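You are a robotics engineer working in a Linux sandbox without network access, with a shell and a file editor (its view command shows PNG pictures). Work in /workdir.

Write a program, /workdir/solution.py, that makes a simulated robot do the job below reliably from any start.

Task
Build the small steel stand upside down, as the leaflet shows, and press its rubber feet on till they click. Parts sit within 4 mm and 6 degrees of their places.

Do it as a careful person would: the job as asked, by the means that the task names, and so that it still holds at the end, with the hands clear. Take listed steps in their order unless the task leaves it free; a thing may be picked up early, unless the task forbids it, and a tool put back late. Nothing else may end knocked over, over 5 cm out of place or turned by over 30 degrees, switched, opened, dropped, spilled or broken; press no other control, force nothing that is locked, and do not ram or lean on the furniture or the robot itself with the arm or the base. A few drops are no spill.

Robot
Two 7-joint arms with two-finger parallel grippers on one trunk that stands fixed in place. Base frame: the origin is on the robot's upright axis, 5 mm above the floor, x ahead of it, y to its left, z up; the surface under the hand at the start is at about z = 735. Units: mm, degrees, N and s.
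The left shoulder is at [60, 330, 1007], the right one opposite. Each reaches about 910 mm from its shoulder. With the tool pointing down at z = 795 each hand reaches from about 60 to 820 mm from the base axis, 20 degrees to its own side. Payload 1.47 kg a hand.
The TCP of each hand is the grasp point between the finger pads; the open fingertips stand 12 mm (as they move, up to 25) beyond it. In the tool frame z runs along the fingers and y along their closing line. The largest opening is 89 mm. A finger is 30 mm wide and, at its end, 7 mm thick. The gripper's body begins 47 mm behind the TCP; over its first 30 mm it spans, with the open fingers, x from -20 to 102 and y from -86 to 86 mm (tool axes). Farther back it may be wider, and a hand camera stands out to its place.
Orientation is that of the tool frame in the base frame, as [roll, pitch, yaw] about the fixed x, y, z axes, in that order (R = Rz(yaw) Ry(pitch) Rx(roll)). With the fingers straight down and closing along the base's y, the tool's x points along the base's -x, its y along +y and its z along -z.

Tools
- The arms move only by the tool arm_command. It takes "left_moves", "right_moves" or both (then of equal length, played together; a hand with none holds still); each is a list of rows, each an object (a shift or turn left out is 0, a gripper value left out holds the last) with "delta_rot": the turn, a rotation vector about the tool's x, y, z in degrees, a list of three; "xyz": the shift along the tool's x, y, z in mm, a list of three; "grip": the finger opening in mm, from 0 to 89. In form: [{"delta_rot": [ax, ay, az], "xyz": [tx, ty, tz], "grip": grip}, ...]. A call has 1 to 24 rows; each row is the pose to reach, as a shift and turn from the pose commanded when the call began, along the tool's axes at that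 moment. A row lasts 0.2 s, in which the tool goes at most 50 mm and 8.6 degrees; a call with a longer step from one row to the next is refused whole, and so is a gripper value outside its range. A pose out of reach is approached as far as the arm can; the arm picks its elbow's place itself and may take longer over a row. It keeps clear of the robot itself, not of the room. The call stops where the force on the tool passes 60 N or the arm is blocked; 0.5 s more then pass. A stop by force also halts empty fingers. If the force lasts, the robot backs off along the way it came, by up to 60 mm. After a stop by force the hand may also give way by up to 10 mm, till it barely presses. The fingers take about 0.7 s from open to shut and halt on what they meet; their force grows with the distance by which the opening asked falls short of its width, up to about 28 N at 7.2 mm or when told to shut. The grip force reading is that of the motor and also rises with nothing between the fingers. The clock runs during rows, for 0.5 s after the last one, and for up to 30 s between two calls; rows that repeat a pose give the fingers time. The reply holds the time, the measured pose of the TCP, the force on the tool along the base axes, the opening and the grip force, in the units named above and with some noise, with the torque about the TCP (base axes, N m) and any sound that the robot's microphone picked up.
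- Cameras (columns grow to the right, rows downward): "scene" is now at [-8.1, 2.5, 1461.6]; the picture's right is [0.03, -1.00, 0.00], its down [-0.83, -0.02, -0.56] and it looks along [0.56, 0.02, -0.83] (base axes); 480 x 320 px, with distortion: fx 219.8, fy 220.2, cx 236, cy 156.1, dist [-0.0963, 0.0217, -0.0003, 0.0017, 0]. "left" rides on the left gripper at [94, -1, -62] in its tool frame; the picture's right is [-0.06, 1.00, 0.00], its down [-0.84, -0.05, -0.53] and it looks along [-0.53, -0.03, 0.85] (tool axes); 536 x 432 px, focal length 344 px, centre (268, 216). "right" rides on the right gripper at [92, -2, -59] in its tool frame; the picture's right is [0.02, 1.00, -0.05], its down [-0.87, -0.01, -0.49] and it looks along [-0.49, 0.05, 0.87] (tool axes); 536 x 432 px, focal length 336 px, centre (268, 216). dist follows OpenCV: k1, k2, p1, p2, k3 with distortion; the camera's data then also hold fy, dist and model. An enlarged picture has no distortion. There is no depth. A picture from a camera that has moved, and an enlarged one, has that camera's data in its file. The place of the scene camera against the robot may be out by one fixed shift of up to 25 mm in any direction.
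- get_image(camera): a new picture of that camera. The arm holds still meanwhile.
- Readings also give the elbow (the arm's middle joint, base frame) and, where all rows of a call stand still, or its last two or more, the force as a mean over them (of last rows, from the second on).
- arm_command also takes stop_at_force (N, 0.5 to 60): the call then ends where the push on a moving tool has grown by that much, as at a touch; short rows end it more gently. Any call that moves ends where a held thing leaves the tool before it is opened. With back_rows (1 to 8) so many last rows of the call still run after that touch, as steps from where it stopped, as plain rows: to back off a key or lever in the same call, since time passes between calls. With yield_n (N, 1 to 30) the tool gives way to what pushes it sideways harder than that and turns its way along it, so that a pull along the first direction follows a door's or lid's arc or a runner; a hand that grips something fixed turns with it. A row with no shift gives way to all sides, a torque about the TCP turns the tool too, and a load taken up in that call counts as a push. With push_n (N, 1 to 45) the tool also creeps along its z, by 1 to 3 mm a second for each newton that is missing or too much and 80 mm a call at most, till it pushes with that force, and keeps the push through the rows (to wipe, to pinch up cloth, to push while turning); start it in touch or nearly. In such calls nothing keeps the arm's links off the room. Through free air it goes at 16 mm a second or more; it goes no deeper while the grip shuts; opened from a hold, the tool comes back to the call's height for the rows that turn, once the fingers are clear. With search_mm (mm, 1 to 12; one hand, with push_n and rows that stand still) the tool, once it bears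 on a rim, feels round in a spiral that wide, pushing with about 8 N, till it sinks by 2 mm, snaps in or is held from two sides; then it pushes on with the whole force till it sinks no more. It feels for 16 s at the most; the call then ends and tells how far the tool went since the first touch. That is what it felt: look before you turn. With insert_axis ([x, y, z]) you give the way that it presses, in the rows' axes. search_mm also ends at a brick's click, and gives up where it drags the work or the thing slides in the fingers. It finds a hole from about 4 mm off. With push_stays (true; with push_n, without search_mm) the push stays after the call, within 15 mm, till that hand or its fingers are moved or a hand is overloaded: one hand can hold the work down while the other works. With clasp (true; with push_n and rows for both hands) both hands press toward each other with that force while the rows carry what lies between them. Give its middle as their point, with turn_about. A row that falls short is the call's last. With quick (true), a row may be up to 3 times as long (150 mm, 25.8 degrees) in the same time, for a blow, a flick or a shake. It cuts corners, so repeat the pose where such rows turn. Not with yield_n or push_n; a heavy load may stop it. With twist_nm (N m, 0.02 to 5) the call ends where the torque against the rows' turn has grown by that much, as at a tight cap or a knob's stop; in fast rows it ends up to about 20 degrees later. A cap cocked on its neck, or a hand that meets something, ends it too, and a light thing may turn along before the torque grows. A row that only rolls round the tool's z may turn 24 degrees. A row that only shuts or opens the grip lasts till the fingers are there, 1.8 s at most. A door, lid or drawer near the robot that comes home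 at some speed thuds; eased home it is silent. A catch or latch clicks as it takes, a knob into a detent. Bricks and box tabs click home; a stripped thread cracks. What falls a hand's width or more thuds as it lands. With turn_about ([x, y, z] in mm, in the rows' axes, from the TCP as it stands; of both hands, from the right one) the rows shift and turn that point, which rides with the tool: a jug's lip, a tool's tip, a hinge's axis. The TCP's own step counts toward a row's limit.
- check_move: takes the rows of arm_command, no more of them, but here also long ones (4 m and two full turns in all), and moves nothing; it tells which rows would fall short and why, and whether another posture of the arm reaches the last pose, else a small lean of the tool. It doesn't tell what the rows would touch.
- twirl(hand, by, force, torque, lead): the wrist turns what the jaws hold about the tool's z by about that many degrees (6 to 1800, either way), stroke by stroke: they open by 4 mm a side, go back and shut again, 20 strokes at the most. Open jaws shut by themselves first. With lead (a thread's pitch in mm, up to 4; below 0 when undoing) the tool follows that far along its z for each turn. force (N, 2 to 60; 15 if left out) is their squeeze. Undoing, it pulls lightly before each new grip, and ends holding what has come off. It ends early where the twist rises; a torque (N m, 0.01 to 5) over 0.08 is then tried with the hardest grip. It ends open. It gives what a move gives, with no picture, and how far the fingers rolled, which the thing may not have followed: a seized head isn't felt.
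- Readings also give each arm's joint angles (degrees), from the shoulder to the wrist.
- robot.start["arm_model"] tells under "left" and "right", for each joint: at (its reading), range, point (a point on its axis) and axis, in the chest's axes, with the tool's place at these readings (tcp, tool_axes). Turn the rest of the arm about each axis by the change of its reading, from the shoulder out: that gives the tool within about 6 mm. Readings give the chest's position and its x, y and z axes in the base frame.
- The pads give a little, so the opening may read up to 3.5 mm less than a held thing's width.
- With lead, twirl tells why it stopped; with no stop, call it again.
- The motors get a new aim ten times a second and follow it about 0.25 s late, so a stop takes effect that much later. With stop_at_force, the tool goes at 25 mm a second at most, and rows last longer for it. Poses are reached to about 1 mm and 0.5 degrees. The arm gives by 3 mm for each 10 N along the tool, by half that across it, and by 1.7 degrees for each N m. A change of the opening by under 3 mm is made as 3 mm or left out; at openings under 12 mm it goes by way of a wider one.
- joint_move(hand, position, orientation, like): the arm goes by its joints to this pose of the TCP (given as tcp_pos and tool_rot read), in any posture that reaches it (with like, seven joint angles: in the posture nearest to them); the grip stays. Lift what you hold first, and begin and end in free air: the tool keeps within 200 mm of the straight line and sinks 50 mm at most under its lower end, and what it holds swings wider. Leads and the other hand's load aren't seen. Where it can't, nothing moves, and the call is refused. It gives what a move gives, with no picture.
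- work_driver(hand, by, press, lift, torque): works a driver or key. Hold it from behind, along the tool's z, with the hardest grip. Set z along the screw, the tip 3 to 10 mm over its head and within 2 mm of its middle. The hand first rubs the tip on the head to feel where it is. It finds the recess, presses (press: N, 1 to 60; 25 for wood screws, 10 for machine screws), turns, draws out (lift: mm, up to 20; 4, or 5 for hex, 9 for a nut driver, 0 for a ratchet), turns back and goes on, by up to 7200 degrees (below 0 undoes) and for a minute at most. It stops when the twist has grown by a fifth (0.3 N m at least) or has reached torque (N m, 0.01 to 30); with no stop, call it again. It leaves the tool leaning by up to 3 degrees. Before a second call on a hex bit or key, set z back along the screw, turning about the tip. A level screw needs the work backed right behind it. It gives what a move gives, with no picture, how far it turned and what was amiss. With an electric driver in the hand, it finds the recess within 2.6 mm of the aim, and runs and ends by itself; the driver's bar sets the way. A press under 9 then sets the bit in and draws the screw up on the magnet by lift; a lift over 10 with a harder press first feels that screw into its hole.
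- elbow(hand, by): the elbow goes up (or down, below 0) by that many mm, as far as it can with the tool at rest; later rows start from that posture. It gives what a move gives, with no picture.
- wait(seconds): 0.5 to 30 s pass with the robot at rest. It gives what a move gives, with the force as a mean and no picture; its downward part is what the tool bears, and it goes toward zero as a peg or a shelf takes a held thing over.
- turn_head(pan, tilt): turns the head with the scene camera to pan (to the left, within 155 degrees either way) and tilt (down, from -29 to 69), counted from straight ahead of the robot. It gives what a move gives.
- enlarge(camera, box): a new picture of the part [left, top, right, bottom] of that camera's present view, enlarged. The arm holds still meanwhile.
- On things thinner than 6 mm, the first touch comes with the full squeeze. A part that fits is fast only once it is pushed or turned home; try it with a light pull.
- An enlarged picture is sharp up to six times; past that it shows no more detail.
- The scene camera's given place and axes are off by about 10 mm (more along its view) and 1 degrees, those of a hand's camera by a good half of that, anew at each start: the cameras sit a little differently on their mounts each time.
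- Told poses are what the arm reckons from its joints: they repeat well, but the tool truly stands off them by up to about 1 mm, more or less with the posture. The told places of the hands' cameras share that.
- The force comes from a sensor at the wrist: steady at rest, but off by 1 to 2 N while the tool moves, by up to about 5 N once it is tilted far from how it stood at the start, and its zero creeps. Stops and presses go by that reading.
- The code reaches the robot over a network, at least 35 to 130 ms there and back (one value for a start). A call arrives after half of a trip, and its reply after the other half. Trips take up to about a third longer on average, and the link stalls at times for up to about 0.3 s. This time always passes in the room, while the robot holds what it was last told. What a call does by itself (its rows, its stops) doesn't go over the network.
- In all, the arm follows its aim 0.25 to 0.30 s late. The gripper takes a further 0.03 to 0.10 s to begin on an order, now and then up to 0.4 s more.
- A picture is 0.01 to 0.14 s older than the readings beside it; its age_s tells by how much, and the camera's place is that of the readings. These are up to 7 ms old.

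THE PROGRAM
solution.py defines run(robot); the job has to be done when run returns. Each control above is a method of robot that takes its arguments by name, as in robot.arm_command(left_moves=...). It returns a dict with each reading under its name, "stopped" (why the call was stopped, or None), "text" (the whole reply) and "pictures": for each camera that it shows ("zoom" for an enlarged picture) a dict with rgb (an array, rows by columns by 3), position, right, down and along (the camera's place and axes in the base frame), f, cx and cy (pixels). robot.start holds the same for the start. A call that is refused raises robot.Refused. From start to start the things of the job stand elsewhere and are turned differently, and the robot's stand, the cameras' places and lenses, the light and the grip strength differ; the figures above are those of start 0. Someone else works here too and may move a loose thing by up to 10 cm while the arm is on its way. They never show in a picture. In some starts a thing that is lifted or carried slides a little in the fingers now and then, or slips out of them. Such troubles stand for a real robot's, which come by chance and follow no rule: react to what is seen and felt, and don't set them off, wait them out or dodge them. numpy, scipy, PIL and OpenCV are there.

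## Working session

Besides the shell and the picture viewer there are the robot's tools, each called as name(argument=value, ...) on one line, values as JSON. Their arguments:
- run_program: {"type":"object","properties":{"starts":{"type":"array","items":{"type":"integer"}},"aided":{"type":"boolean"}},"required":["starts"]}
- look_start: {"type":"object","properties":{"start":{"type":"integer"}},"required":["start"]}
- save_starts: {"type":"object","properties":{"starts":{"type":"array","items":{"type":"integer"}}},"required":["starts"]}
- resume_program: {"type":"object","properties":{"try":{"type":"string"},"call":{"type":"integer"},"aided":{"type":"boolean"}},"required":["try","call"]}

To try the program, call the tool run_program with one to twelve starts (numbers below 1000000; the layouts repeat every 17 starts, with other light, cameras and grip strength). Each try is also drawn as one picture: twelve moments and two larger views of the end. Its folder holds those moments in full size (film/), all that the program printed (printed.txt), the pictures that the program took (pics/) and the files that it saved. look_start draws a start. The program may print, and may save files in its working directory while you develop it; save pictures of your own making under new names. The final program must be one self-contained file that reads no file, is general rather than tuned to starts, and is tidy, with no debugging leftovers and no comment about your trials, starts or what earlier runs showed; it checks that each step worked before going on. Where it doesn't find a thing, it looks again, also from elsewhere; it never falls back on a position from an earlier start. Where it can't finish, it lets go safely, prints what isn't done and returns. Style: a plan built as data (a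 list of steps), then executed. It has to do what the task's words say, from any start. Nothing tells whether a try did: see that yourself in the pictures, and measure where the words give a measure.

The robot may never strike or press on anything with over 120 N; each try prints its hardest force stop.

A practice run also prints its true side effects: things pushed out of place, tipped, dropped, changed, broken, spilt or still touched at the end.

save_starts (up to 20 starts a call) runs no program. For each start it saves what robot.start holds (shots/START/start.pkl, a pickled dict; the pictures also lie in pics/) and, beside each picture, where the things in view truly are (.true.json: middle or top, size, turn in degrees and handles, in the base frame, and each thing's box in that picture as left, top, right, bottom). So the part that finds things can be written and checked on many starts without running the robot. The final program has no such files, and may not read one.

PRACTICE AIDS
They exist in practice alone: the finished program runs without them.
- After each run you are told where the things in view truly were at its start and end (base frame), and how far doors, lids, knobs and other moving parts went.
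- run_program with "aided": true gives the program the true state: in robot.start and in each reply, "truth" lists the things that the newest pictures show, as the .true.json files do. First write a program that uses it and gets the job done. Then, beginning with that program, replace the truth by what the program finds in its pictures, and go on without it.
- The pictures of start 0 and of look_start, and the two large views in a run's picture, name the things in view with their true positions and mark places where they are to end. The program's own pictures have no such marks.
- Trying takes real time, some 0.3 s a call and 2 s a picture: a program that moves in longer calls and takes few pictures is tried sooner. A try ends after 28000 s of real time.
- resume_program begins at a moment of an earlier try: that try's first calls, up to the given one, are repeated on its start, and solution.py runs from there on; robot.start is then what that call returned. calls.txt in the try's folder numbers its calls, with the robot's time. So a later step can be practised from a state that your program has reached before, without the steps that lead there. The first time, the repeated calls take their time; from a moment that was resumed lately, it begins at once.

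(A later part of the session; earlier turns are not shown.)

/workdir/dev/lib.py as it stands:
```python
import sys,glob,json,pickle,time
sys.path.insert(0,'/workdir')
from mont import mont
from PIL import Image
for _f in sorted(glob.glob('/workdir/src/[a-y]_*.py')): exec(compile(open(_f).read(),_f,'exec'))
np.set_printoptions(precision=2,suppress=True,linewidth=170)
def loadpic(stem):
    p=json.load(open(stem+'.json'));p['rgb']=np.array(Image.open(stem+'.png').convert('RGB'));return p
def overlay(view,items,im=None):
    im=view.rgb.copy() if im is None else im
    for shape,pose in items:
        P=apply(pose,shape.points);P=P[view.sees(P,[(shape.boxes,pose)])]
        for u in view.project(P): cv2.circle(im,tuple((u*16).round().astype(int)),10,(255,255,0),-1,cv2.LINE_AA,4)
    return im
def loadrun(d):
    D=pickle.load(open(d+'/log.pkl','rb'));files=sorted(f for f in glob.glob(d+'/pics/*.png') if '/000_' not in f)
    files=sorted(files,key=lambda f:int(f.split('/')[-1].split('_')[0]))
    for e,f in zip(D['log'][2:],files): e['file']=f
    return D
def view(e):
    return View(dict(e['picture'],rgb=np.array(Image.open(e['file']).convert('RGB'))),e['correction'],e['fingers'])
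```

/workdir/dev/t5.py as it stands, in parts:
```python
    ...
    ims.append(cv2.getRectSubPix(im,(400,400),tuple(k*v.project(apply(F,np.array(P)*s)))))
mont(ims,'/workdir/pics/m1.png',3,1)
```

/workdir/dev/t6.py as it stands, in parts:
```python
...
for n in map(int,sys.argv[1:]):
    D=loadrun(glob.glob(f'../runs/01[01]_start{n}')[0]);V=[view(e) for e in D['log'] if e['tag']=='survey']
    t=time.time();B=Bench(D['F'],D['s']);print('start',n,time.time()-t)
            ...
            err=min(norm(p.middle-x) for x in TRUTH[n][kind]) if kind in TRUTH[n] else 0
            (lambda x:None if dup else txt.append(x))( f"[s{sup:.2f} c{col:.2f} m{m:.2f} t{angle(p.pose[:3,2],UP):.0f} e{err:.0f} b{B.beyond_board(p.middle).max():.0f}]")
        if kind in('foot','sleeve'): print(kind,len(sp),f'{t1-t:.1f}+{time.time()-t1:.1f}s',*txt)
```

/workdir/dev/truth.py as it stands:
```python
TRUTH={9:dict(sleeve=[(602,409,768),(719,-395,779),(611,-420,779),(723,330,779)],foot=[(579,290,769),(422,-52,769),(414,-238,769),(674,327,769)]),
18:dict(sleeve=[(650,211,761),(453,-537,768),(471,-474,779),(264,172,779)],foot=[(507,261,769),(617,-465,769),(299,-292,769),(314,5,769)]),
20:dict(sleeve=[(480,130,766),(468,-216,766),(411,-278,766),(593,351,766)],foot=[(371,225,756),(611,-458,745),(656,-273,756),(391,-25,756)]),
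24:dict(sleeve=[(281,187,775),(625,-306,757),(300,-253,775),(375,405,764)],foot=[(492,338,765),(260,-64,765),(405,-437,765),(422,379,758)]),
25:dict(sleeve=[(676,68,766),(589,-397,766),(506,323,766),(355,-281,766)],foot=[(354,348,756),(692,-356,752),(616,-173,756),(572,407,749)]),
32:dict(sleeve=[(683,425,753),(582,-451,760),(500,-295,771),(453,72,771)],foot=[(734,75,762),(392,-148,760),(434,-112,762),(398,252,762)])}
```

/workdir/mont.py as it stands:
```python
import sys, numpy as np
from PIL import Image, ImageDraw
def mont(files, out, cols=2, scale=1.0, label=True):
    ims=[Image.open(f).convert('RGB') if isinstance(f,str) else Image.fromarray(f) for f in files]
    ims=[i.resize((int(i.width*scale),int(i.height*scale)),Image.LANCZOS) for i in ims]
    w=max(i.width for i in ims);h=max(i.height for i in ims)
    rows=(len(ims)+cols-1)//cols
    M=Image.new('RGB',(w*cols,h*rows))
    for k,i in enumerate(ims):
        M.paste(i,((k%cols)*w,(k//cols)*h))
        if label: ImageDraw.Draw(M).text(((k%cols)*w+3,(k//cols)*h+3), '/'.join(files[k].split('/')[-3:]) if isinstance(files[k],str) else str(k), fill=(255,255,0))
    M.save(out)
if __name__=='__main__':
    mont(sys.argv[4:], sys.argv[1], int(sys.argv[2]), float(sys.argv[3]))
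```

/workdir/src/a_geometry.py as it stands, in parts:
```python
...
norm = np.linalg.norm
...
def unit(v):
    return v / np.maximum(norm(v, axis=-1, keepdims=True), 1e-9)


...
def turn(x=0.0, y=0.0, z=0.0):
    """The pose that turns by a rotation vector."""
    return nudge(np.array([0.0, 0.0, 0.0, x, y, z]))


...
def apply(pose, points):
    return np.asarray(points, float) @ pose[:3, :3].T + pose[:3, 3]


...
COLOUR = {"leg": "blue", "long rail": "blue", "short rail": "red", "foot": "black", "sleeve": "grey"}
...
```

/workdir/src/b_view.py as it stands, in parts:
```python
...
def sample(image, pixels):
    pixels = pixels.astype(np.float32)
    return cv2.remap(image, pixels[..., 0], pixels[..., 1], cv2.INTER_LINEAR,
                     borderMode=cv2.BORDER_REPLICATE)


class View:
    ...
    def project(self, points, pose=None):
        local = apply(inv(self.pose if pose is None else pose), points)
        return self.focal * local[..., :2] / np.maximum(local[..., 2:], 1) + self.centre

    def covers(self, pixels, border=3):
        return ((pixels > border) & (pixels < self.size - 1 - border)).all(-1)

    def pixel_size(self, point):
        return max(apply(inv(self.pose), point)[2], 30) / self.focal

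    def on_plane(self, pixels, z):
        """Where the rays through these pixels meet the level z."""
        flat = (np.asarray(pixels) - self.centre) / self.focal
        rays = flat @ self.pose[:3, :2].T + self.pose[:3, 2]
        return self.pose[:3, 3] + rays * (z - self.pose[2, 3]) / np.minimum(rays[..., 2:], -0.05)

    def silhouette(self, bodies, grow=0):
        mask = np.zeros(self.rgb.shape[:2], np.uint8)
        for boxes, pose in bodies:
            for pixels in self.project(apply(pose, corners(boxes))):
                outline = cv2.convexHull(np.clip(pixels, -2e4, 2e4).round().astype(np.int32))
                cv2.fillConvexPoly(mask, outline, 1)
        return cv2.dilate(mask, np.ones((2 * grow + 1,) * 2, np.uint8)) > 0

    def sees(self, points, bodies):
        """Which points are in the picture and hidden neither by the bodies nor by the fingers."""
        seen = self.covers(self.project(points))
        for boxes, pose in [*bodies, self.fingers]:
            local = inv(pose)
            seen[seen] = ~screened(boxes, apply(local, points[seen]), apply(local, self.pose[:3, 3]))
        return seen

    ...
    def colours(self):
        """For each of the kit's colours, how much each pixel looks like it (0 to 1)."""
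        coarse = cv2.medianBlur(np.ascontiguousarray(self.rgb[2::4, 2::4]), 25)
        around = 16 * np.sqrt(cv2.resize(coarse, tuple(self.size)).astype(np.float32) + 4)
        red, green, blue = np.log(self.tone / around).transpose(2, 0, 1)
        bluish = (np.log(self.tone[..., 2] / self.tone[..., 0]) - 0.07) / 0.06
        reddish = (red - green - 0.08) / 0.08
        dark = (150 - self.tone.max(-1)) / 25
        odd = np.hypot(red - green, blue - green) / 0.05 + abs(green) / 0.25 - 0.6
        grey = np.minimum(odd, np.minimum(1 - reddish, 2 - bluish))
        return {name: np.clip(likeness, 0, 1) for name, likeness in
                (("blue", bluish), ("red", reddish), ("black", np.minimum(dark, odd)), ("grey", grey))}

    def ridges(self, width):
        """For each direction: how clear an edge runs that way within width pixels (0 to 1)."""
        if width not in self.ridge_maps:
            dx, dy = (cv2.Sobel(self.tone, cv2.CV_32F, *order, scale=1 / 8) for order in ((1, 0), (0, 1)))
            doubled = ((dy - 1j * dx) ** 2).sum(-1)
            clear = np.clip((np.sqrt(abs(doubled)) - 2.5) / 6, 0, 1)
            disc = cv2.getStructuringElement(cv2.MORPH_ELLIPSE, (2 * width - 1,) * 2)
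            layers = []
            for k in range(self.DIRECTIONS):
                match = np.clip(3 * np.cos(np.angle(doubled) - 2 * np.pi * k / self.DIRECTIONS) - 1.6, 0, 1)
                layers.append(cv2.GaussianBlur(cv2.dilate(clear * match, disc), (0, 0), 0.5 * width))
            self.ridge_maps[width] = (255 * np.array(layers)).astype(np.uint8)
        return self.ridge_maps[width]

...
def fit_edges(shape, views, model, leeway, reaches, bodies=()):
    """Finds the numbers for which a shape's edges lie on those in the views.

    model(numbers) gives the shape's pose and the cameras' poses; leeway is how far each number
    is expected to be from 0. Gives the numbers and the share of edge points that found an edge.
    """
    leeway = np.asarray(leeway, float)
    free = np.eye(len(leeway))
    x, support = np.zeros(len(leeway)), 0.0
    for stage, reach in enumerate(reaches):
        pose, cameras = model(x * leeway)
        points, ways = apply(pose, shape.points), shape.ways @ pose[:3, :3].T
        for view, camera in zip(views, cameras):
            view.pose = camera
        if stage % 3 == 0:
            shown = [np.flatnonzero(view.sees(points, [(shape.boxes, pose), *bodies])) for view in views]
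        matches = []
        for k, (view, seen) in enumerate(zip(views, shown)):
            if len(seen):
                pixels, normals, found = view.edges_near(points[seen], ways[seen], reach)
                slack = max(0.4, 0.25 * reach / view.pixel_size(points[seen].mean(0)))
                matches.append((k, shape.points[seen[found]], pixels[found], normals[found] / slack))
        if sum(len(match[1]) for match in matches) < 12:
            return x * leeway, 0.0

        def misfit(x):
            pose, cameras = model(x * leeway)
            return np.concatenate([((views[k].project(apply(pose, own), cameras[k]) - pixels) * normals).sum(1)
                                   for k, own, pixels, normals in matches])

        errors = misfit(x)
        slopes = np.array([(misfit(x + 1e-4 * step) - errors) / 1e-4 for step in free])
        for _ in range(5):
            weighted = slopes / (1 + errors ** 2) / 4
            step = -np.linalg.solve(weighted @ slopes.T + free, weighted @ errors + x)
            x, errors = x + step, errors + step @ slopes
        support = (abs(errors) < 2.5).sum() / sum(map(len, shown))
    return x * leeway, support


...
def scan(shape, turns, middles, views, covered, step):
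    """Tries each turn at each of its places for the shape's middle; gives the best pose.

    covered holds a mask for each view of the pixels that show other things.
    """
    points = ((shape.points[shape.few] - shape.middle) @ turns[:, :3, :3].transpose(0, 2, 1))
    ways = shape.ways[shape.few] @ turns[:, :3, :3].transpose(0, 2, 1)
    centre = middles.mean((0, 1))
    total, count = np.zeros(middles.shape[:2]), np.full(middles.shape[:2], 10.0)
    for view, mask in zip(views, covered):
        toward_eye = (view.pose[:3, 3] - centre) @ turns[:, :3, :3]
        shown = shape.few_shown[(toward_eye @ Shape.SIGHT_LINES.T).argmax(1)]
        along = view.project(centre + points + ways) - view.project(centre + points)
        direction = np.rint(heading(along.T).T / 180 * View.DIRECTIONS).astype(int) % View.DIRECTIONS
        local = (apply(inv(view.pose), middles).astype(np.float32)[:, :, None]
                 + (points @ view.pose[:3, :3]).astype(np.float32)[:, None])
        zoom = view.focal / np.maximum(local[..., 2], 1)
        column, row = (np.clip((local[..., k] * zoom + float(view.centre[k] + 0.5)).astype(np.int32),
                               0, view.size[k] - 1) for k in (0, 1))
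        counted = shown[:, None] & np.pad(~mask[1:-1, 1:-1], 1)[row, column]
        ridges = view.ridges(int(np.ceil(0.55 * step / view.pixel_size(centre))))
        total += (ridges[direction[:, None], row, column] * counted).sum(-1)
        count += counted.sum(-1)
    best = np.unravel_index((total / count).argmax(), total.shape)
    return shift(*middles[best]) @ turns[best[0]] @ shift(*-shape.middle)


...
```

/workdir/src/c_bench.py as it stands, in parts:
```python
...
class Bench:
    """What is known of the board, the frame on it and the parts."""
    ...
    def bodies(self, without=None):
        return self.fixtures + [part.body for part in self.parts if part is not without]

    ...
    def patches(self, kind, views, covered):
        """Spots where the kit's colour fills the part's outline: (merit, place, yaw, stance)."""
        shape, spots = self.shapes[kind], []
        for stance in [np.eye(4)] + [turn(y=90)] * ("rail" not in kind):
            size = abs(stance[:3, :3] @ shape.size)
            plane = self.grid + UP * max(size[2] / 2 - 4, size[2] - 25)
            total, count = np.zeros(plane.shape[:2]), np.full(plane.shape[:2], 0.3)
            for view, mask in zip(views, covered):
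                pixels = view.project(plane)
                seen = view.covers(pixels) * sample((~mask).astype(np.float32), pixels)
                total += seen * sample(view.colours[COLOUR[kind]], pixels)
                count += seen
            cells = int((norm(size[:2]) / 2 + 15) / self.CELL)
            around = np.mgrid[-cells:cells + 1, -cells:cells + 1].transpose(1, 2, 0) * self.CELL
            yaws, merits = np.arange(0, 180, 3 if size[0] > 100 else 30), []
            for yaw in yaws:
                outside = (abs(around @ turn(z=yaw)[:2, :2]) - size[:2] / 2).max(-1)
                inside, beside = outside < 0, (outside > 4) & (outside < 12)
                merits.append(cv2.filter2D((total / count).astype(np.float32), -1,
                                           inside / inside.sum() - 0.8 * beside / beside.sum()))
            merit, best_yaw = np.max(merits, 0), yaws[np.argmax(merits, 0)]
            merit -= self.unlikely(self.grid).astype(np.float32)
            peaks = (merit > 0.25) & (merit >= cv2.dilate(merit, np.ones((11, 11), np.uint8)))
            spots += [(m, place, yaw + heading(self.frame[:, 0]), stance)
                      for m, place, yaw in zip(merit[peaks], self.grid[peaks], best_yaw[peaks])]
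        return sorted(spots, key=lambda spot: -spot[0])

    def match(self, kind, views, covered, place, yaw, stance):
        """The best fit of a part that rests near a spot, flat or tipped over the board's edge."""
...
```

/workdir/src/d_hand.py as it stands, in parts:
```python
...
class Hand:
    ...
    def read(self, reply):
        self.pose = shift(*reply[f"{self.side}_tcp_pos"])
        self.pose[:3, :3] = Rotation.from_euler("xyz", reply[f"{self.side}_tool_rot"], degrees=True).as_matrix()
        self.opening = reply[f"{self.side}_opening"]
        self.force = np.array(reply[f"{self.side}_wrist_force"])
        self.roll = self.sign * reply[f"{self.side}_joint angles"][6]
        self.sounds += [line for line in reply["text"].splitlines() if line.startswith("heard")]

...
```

```bash
cd /workdir/dev && cat > t7.py <<'E'
from lib import *
from truth import *
ims=[]
for n,P in [(9,(723,330,779)),(20,(468,-216,766)),(32,(500,-295,771))]:
    D=loadrun(glob.glob(f'../runs/01[01]_start{n}')[0]);V=[view(e) for e in D['log'] if e['tag']=='survey']
    B=Bench(D['F'],D['s']);cov=[v.silhouette(B.bodies()+[v.fingers],2) for v in V];P=np.array(P,float)
    sp=B.patches('sleeve',V,cov)
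    for i,(m,place,yaw,st) in enumerate(sp):
        if norm((place-P)[:2])<35:
            pose,sup=B.match('sleeve',V,cov,place,yaw,st);print(n,i,round(m,2),(place-P)[:2],st[2,2].round(),round(sup,2),apply(pose,B.shapes['sleeve'].middle)-P)
    pose,sup=B.match('sleeve',V,cov,P,0,np.eye(4));print(' true',sup);k=0
    for v in V:
        u=v.project(P)
        if v.covers(u,15) and k<3:
            k+=1;im=cv2.resize(cv2.getRectSubPix(v.rgb,(71,71),tuple(u)),None,fx=4,fy=4,interpolation=cv2.INTER_CUBIC)
            sh=B.shapes['sleeve'];Q=apply(pose,sh.points);Q=Q[v.sees(Q,[(sh.boxes,pose)])]
            for q in (v.project(Q)-u+35.5)*4: cv2.circle(im,tuple(q.astype(int)),1,(255,255,0),-1)
            g=cv2.resize(cv2.getRectSubPix((v.colours['grey']*255).astype(np.uint8),(71,71),tuple(u)),None,fx=2,fy=4)
            ims.append(np.hstack([im,np.dstack([g]*3)]))
mont(ims,'/workdir/pics/m1.png',3,1)
E
python3 t7.py
```

```text
9 39 0.5 [4.92 1.13] 1.0 0.55 [-0.29  0.43 -0.93]
9 54 0.46 [2.27 7.29] 0.0 0.39 [0.11 7.43 3.73]
 true 0.5018587360594795
20 1 0.75 [-1.   -3.44] 1.0 0.59 [-0.44 -1.31  0.17]
20 5 0.69 [-1.   -3.44] 0.0 0.3 [-6.81  1.82 -7.05]
 true 0.5912240184757506
32 3 0.72 [0.09 1.1 ] 1.0 0.62 [-0.24 -0.02 -0.2 ]
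32 4 0.71 [0.09 1.1 ] 0.0 0.25 [-1.38 -5.08 -4.99]
 true 0.61133069828722
```

View /workdir/pics/m1.png

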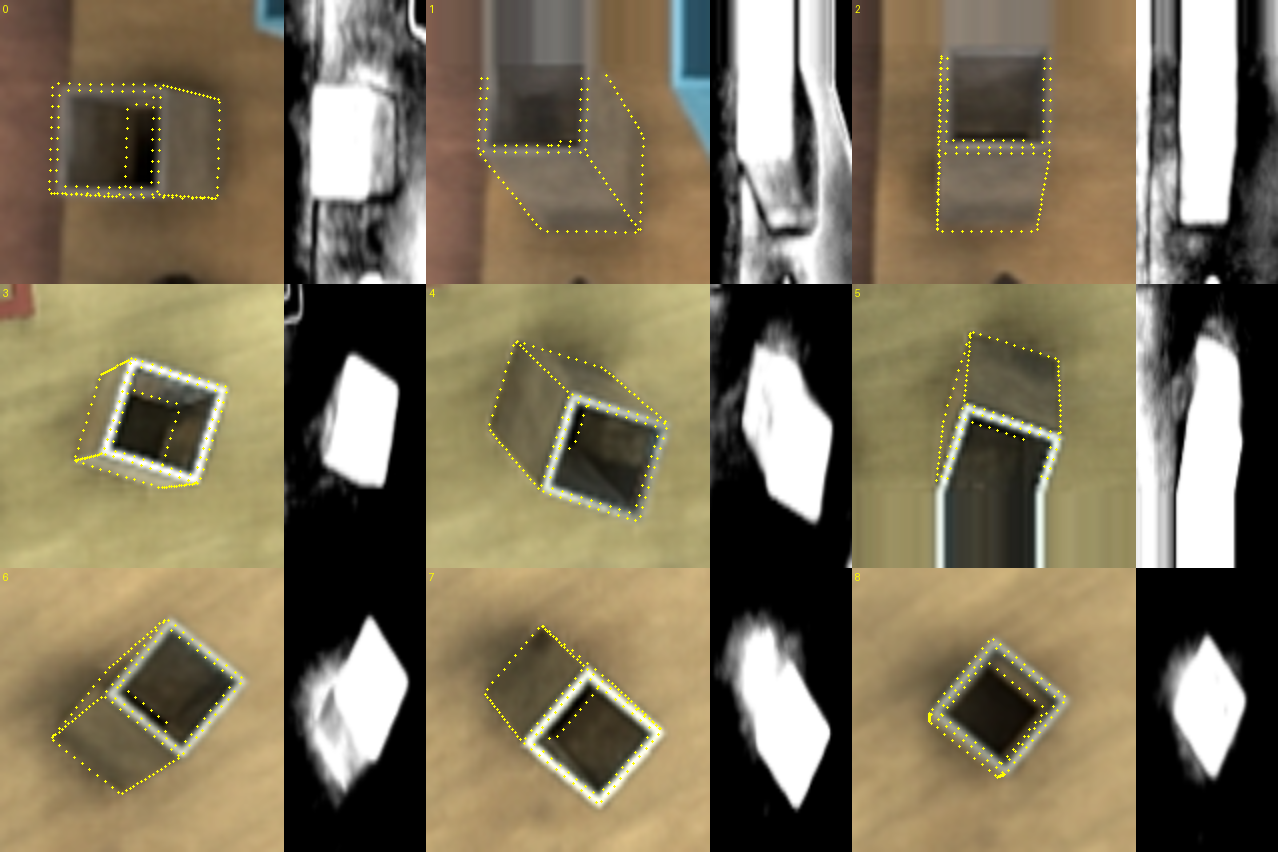

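```bash
cd /workdir/dev && sed -i 's/^for n,P in .*/for n,P in [(9,(719,-395,779)),(9,(611,-420,779)),(20,(480,130,766)),(32,(453,72,771))]:/' t7.py && python3 t7.py
```

```text
9 100 0.34 [21.   7.2] 1.0 0.31 [17.22  7.68 -0.82]
 true 0.40202702702702703
9 41 0.5 [ 3.4  -8.54] 0.0 0.33 [-3.94 -3.45  0.75]
9 47 0.48 [ 3.4  -8.54] 1.0 0.57 [1.21 0.14 0.26]
 true 0.5809284818067754
20 18 0.52 [ 12.31 -29.27] 0.0 0.33 [  1.71 -29.43  -5.73]
20 21 0.51 [  6.32 -29.64] 1.0 0.28 [  0.74 -23.1    1.17]
20 43 0.42 [ 5.98 24.44] 0.0 0.33 [-0.22 18.67 -8.65]
20 56 0.4 [ 5.98 24.44] 1.0 0.33 [-2.87 23.46  0.45]
 true 0.6581005586592179
32 24 0.49 [14.18 -9.16] 0.0 0.51 [11.71 -0.97 -8.01]
32 29 0.47 [11.01 11.81] 0.0 0.41 [-0.74  5.84 -7.63]
32 32 0.47 [20.15 -6.11] 1.0 0.31 [22.84  1.46 -0.74]
32 37 0.46 [ 7.91 23.79] 1.0 0.28 [ 4.88 18.33  0.77]
 true 0.6203703703703703
```

View /workdir/pics/m1.png

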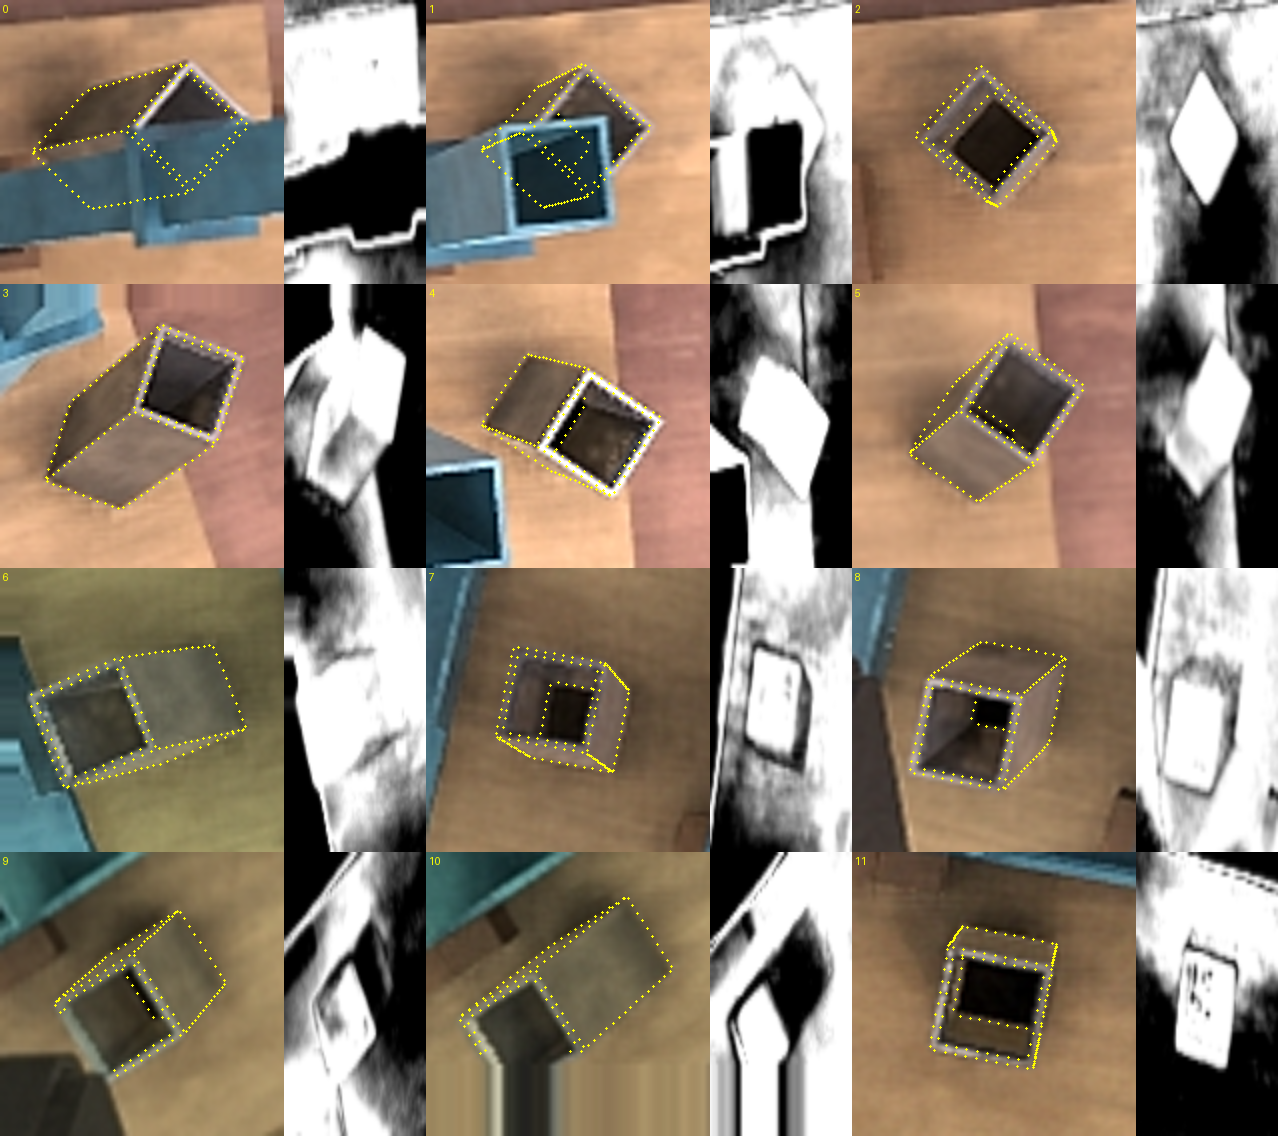

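```bash
cd /workdir && python3 - <<'E'
s=open('src/b_view.py').read()
a=s.index("        coarse = cv2.medianBlur"); b=s.index("    def ridges")
s=s[:a]+'''        red, green, blue = np.log(self.tone).transpose(2, 0, 1)
        bluish, reddish = (blue - red - 0.07) / 0.06, (red - green - np.median(red - green) - 0.1) / 0.08
        dark = (np.percentile(self.tone.max(-1), 60) * 0.8 - self.tone.max(-1)) / 25
        return {name: np.clip(likeness, 0, 1).astype(np.float32) for name, likeness in (
            ("blue", bluish), ("red", reddish), ("black", np.minimum(dark, 1 - reddish)),
            ("grey", np.minimum(1 - reddish, 2.5 - bluish)))}

    def squares(self, side, covered):
        """How much each pixel seems to lie within a square of edges, side pixels wide."""
        around = np.mgrid[-side:side + 1, -side:side + 1].T
        pairs = []
        for k, ridge in enumerate(self.ridges(2)):
            along, across = abs(around @ turn(z=180 * k / self.DIRECTIONS)[:2, :2]).transpose(2, 0, 1)
            lines = (along < 0.4 * side) & (abs(across - side / 2) < 1.5)
            pairs.append(cv2.filter2D(ridge * ~covered, cv2.CV_32F, lines / lines.sum() / 170))
        square = np.minimum(*np.split(np.array(pairs), 2)).max(0)
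        return cv2.dilate(square, cv2.getStructuringElement(cv2.MORPH_ELLIPSE, (side // 2 * 2 - 3,) * 2))

'''+s[b:]
open('src/b_view.py','w').write(s)
s=open('src/c_bench.py').read()
s=s.replace("""        shape, spots = self.shapes[kind], []
""","""        shape, spots = self.shapes[kind], []
        cues = [view.squares(int(shape.size[0] / view.pixel_size(view.on_plane(view.centre, self.level + 25))), mask)
                if kind == "sleeve" else view.colours[COLOUR[kind]] for view, mask in zip(views, covered)]
""").replace("""            for view, mask in zip(views, covered):
                pixels = view.project(plane)""","""            for view, mask, cue in zip(views, covered, cues):
                pixels = view.project(plane)""").replace("sample(view.colours[COLOUR[kind]], pixels)","sample(cue, pixels)").replace("size[2] - 25)","size[2] - 8 - size[2] / 10)")
open('src/c_bench.py','w').write(s)
E
cd dev; sed -i "s/if kind in('foot','sleeve'): print/if kind in('foot','sleeve','short rail'): print/; s/sp\[:50\]/sp[:30]/" t6.py; python3 t6.py 9 18 20 24 25 32
```

```text
start 9 0.7221248149871826
short rail 2 0.4+0.3s [s0.68 c0.94 m0.75 t5 e0 b46] [s0.61 c0.92 m0.79 t1 e0 b-43]
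foot 95 0.2+1.2s [s0.77 c0.89 m0.85 t1 e1 b-4] [s0.72 c0.90 m0.82 t1 e1 b-1] [s0.58 c0.86 m0.90 t0 e2 b-78] [s0.56 c0.87 m0.89 t1 e2 b-35] [s0.56 c0.79 m0.44 t90 e144 b139]
sleeve 37 1.0+1.5s [s0.58 c0.98 m0.72 t0 e1 b-26] [s0.56 c0.98 m0.72 t1 e1 b-27] [s0.55 c0.96 m0.53 t1 e2 b-39] [s0.53 c0.98 m0.92 t0 e2 b43] [s0.43 c0.97 m0.31 t79 e143 b-17]
start 18 0.6736421585083008
short rail 3 0.3+0.3s [s0.47 c0.90 m0.79 t0 e0 b-164] [s0.46 c0.90 m0.75 t10 e0 b26]
foot 65 0.2+1.1s [s0.65 c0.88 m0.84 t0 e1 b-37] [s0.57 c0.74 m0.72 t0 e3 b-49] [s0.59 c0.65 m0.66 t0 e1 b-31] [s0.47 c0.84 m0.83 t2 e3 b-8] [s0.24 c0.92 m0.41 t0 e152 b74]
sleeve 18 0.9+0.9s [s0.72 c0.97 m0.34 t89 e2 b35] [s0.66 c0.96 m0.82 t0 e4 b-3] [s0.49 c0.97 m0.86 t1 e2 b35] [s0.42 c0.98 m0.76 t1 e2 b-28] [s0.40 c0.93 m0.29 t0 e64 b36]
start 20 0.6844191551208496
short rail 3 0.4+0.4s [s0.74 c0.90 m0.77 t0 e0 b-140] [s0.61 c0.93 m0.72 t30 e0 b10]
foot 71 0.2+1.4s [s0.91 c0.81 m0.80 t1 e1 b-21] [s0.80 c0.91 m0.89 t0 e0 b-86] [s0.79 c0.93 m0.79 t0 e0 b24] [s0.80 c0.86 m0.85 t0 e1 b-17] [s0.55 c0.86 m0.38 t90 e146 b122]
sleeve 28 1.0+1.7s [s0.65 c0.98 m0.70 t0 e1 b-119] [s0.63 c0.98 m0.66 t1 e1 b-23] [s0.59 c0.98 m0.77 t1 e1 b-86] [s0.59 c0.97 m0.71 t0 e1 b-25] [s0.44 c0.96 m0.28 t91 e151 b-18]
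start 24 0.6539103984832764
short rail 2 0.4+0.2s [s0.74 c0.92 m0.72 t5 e0 b24] [s0.72 c0.90 m0.71 t6 e0 b8]
foot 80 0.2+1.1s [s0.82 c0.87 m0.89 t1 e2 b-30] [s0.80 c0.89 m0.90 t1 e1 b-3] [s0.76 c0.87 m0.90 t0 e1 b-21] [s0.73 c0.91 m0.75 t90 e1 b20] [s0.54 c0.78 m0.48 t90 e228 b54]
sleeve 27 1.0+1.7s [s0.78 c0.98 m0.29 t90 e2 b40] [s0.56 c0.98 m0.68 t0 e2 b-69] [s0.55 c0.97 m0.87 t1 e2 b46] [s0.52 c0.97 m0.74 t1 e2 b-53] [s0.42 c0.96 m0.29 t91 e176 b-19]
start 25 0.7108962535858154
short rail 2 0.4+0.2s [s0.72 c0.92 m0.74 t6 e0 b16] [s0.70 c0.93 m0.79 t1 e0 b-154]
foot 81 0.3+1.4s [s0.77 c0.90 m0.90 t0 e1 b-65] [s0.74 c0.92 m0.83 t34 e1 b11] [s0.69 c0.94 m0.71 t91 e1 b22] [s0.72 c0.83 m0.80 t0 e1 b-35] [s0.57 c0.69 m0.42 t90 e508 b126]
sleeve 26 1.1+2.0s [s0.57 c0.97 m0.68 t1 e1 b-38] [s0.56 c0.98 m0.70 t2 e1 b-6] [s0.53 c0.98 m0.74 t1 e1 b-41] [s0.48 c0.98 m0.76 t2 e0 b-61] [s0.39 c0.98 m0.30 t88 e160 b-20]
start 32 0.678314208984375
short rail 3 0.4+0.4s [s0.75 c0.92 m0.79 t0 e0 b-21] [s0.73 c0.83 m0.70 t0 e0 b-174]
foot 65 0.2+1.1s [s0.83 c0.90 m0.79 t2 e1 b-0] [s0.80 c0.92 m0.75 t42 e1 b9] [s0.79 c0.88 m0.88 t0 e1 b-32] [s0.72 c0.91 m0.81 t1 e1 b-17] [s0.53 c0.82 m0.48 t0 e227 b117]
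sleeve 33 1.1+1.8s [s0.61 c0.98 m0.76 t1 e0 b-97] [s0.59 c0.98 m0.58 t0 e1 b-54] [s0.51 c0.97 m0.89 t1 e1 b42] [s0.45 c0.97 m0.27 t88 e127 b-16] [s0.45 c0.96 m0.27 t0 e10 b31]
```

```bash
cd /workdir && python3 - <<'E'
s=open('src/b_view.py').read()
a=s.index("    def squares"); b=s.index("    def ridges")
s=s[:a]+'''    def rectangles(self, size, covered):
        """How much each pixel seems to lie within a rectangle of edges of that size, in pixels."""
        reach = int(max(size))
        around = np.mgrid[-reach:reach + 1, -reach:reach + 1].T
        ridges = self.ridges(2) * ~covered

        def sides(k, length, apart):
            along, across = abs(around @ turn(z=180 * k / self.DIRECTIONS)[:2, :2]).transpose(2, 0, 1)
            lines = (along < 0.4 * length) & (abs(across - apart / 2) < 1.5)
            return cv2.filter2D(ridges[k], cv2.CV_32F, lines / lines.sum() / 170)

        best = np.max([np.minimum(sides(k, *size), sides(k - self.DIRECTIONS // 2, *size[::-1]))
                       for k in range(self.DIRECTIONS)], 0)
        return cv2.dilate(best, (norm(around, axis=-1) < 0.2 * sum(size)).astype(np.uint8))

'''+s[b:]
s=s.replace("""            shown = [np.flatnonzero(view.sees(points, [(shape.boxes, pose), *bodies])) for view in views]
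""","""            shown = [np.flatnonzero(view.sees(points, [(shape.boxes, pose), *bodies])
                                    & (abs((unit(points - view.pose[:3, 3]) * ways).sum(1)) < 0.94))
                     for view in views]
""")
s=s.replace("matches.append((k, shape.points[seen[found]], pixels","matches.append((k, seen[found], pixels")
s=s.replace("""            return np.concatenate([((views[k].project(apply(pose, own), cameras[k]) - pixels) * normals).sum(1)
                                   for k, own, pixels, normals in matches])""","""            points = apply(pose, shape.points)
            return np.concatenate([((views[k].project(points[own], cameras[k]) - pixels) * normals).sum(1)
                                   for k, own, pixels, normals in matches])""")
s=s.replace("""        support = (abs(errors) < 2.5).sum() / sum(map(len, shown))
    return x * leeway, support
""","""    hits = shape.ways[np.concatenate([match[1] for match in matches])[abs(errors) < 3]].sum(0)
    tries = shape.ways[np.concatenate(shown)].sum(0)
    weaker = np.argsort(hits / (tries + 5))[:2]
    return x * leeway, hits[weaker].sum() / (tries[weaker].sum() + 8)
""").replace("    x, support = np.zeros(len(leeway)), 0.0\n","    x = np.zeros(len(leeway))\n")
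s=s.replace("""Gives the numbers and the share of edge points that found an edge.
""","""Gives the numbers and their support: the share of edge points that
    found an edge, leaving out the best of the three directions, which any straight line may fit.
""")
open('src/b_view.py','w').write(s)
s=open('src/c_bench.py').read()
a=s.index("        cues = [view.squares"); b=s.index("        for stance in")
s=s[:a]+s[b:]
s=s.replace("""            for view, mask, cue in zip(views, covered, cues):
""","""            for view, mask in zip(views, covered):
                cue = view.colours[COLOUR[kind]]
                if kind == "sleeve":
                    cue = view.rectangles(size[:2] / view.pixel_size(view.on_plane(view.centre, plane[0, 0, 2])), mask)
""").replace("""Spots where the kit's colour fills the part's outline: (merit, place, yaw, stance).\"\"\"""","""Spots where a part may lie, best first, as (merit, place, yaw, stance).

        Most parts are told by their colour; sleeves mirror the board, and are told by their outline.
        \"\"\"""")
open('src/c_bench.py','w').write(s)
E
cd dev; sed -i "s/if kind in('foot','sleeve','short rail'): print/print/; s/ t{angle(p.pose\[:3,2\],UP):.0f} e{err:.0f} b{B.beyond_board(p.middle).max():.0f}/ e{err:.0f}/; s/s{sup:.2f} c{col:.2f} m{m:.2f}/{sup-B.unlikely(p.middle):.2f} c{col*10:.0f} m{m*10:.0f}/" t6.py; python3 t6.py 9 18 20 24 25 32
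```

```text
start 9 0.6838626861572266
leg 25 0.7+1.6s [0.59 c8 m6 e0] [0.57 c8 m6 e0] [0.48 c8 m6 e0] [0.46 c9 m7 e0] [0.15 c10 m8 e0]
long rail 2 0.4+0.2s [0.50 c9 m8 e0] [0.46 c9 m8 e0]
short rail 2 0.4+0.2s [0.74 c9 m7 e0] [0.61 c9 m8 e0]
foot 96 0.2+1.2s [0.74 c9 m8 e1] [0.67 c9 m9 e2] [0.64 c9 m9 e2] [0.58 c9 m8 e1] [0.44 c5 m5 e347]
sleeve 42 3.3+1.8s [0.67 c10 m5 e2] [0.66 c10 m7 e1] [0.58 c10 m7 e1] [0.58 c10 m9 e2] [0.28 c10 m3 e182]
start 18 0.7641706466674805
leg 27 0.7+1.6s [0.47 c8 m7 e0] [0.42 c8 m5 e0] [0.44 c8 m5 e0] [0.41 c8 m6 e0] [0.13 c9 m8 e0]
long rail 3 0.5+0.3s [0.53 c9 m8 e0] [0.38 c9 m8 e0]
short rail 3 0.4+0.4s [0.48 c9 m7 e0] [0.32 c9 m8 e0]
foot 65 0.2+1.3s [0.57 c9 m8 e1] [0.47 c6 m7 e1] [0.36 c8 m8 e3] [0.33 c8 m7 e3] [0.43 c3 m5 e180]
sleeve 16 3.2+1.0s [0.71 c10 m8 e4] [0.68 c10 m5 e2] [0.56 c10 m8 e2] [0.54 c10 m8 e2] [0.37 c9 m3 e64]
start 20 0.788973331451416
leg 25 0.8+1.9s [0.76 c9 m6 e0] [0.71 c9 m7 e0] [0.68 c9 m7 e0] [0.69 c8 m6 e0] [0.20 c10 m8 e0]
long rail 2 0.5+0.3s [0.74 c9 m8 e0] [0.70 c8 m8 e0]
short rail 3 0.4+0.4s [0.74 c9 m8 e0] [0.64 c9 m7 e0]
foot 71 0.3+1.5s [0.79 c9 m8 e0] [0.80 c9 m9 e1] [0.81 c8 m8 e1] [0.76 c9 m9 e0] [0.60 c4 m4 e247]
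sleeve 26 3.5+1.8s [0.69 c10 m7 e1] [0.67 c10 m8 e2] [0.67 c10 m6 e1] [0.60 c10 m7 e2] [0.53 c10 m3 e235]
start 24 0.7286758422851562
leg 22 0.8+1.5s [0.74 c9 m7 e0] [0.71 c9 m6 e0] [0.72 c8 m6 e0] [0.70 c9 m6 e0] [0.23 c9 m8 e0]
long rail 3 0.5+0.4s [0.73 c9 m8 e0] [0.66 c8 m8 e0]
short rail 2 0.4+0.2s [0.74 c9 m7 e0] [0.68 c9 m7 e0]
foot 80 0.3+1.3s [0.83 c9 m9 e1] [0.75 c9 m7 e1] [0.77 c9 m9 e1] [0.77 c9 m9 e2] [0.44 c8 m5 e228]
sleeve 29 3.4+1.9s [0.73 c10 m4 e2] [0.64 c10 m7 e2] [0.64 c10 m8 e2] [0.61 c10 m7 e2] [0.32 c10 m4 e137]
start 25 0.7240209579467773
leg 25 0.7+1.6s [0.71 c8 m5 e0] [0.67 c8 m6 e0] [0.67 c8 m6 e0] [0.68 c8 m6 e0] [0.22 c9 m8 e0]
long rail 2 0.4+0.3s [0.69 c8 m7 e0] [0.64 c9 m8 e0]
short rail 2 0.4+0.2s [0.70 c9 m7 e0] [0.69 c9 m8 e0]
foot 81 0.2+1.3s [0.78 c9 m9 e1] [0.74 c9 m8 e1] [0.74 c8 m8 e1] [0.69 c9 m7 e1] [0.36 c7 m4 e508]
sleeve 26 3.1+1.7s [0.64 c10 m7 e1] [0.59 c10 m7 e1] [0.58 c10 m7 e1] [0.47 c10 m7 e1] [0.29 c10 m3 e146]
start 32 0.6714644432067871
leg 25 0.7+1.6s [0.68 c8 m6 e0] [0.68 c8 m5 e0] [0.69 c8 m6 e0] [0.65 c9 m6 e0] [0.11 c10 m8 e0]
long rail 2 0.4+0.2s [0.76 c9 m8 e0] [0.73 c9 m8 e0]
short rail 3 0.4+0.4s [0.69 c9 m8 e0] [0.69 c8 m7 e0]
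foot 65 0.2+1.1s [0.77 c9 m8 e1] [0.77 c9 m8 e2] [0.75 c9 m8 e1] [0.76 c9 m9 e1] [0.32 c8 m4 e124]
sleeve 31 3.2+1.6s [0.77 c10 m5 e0] [0.66 c10 m8 e0] [0.63 c10 m6 e1] [0.55 c10 m9 e1] [0.34 c10 m3 e156]
```

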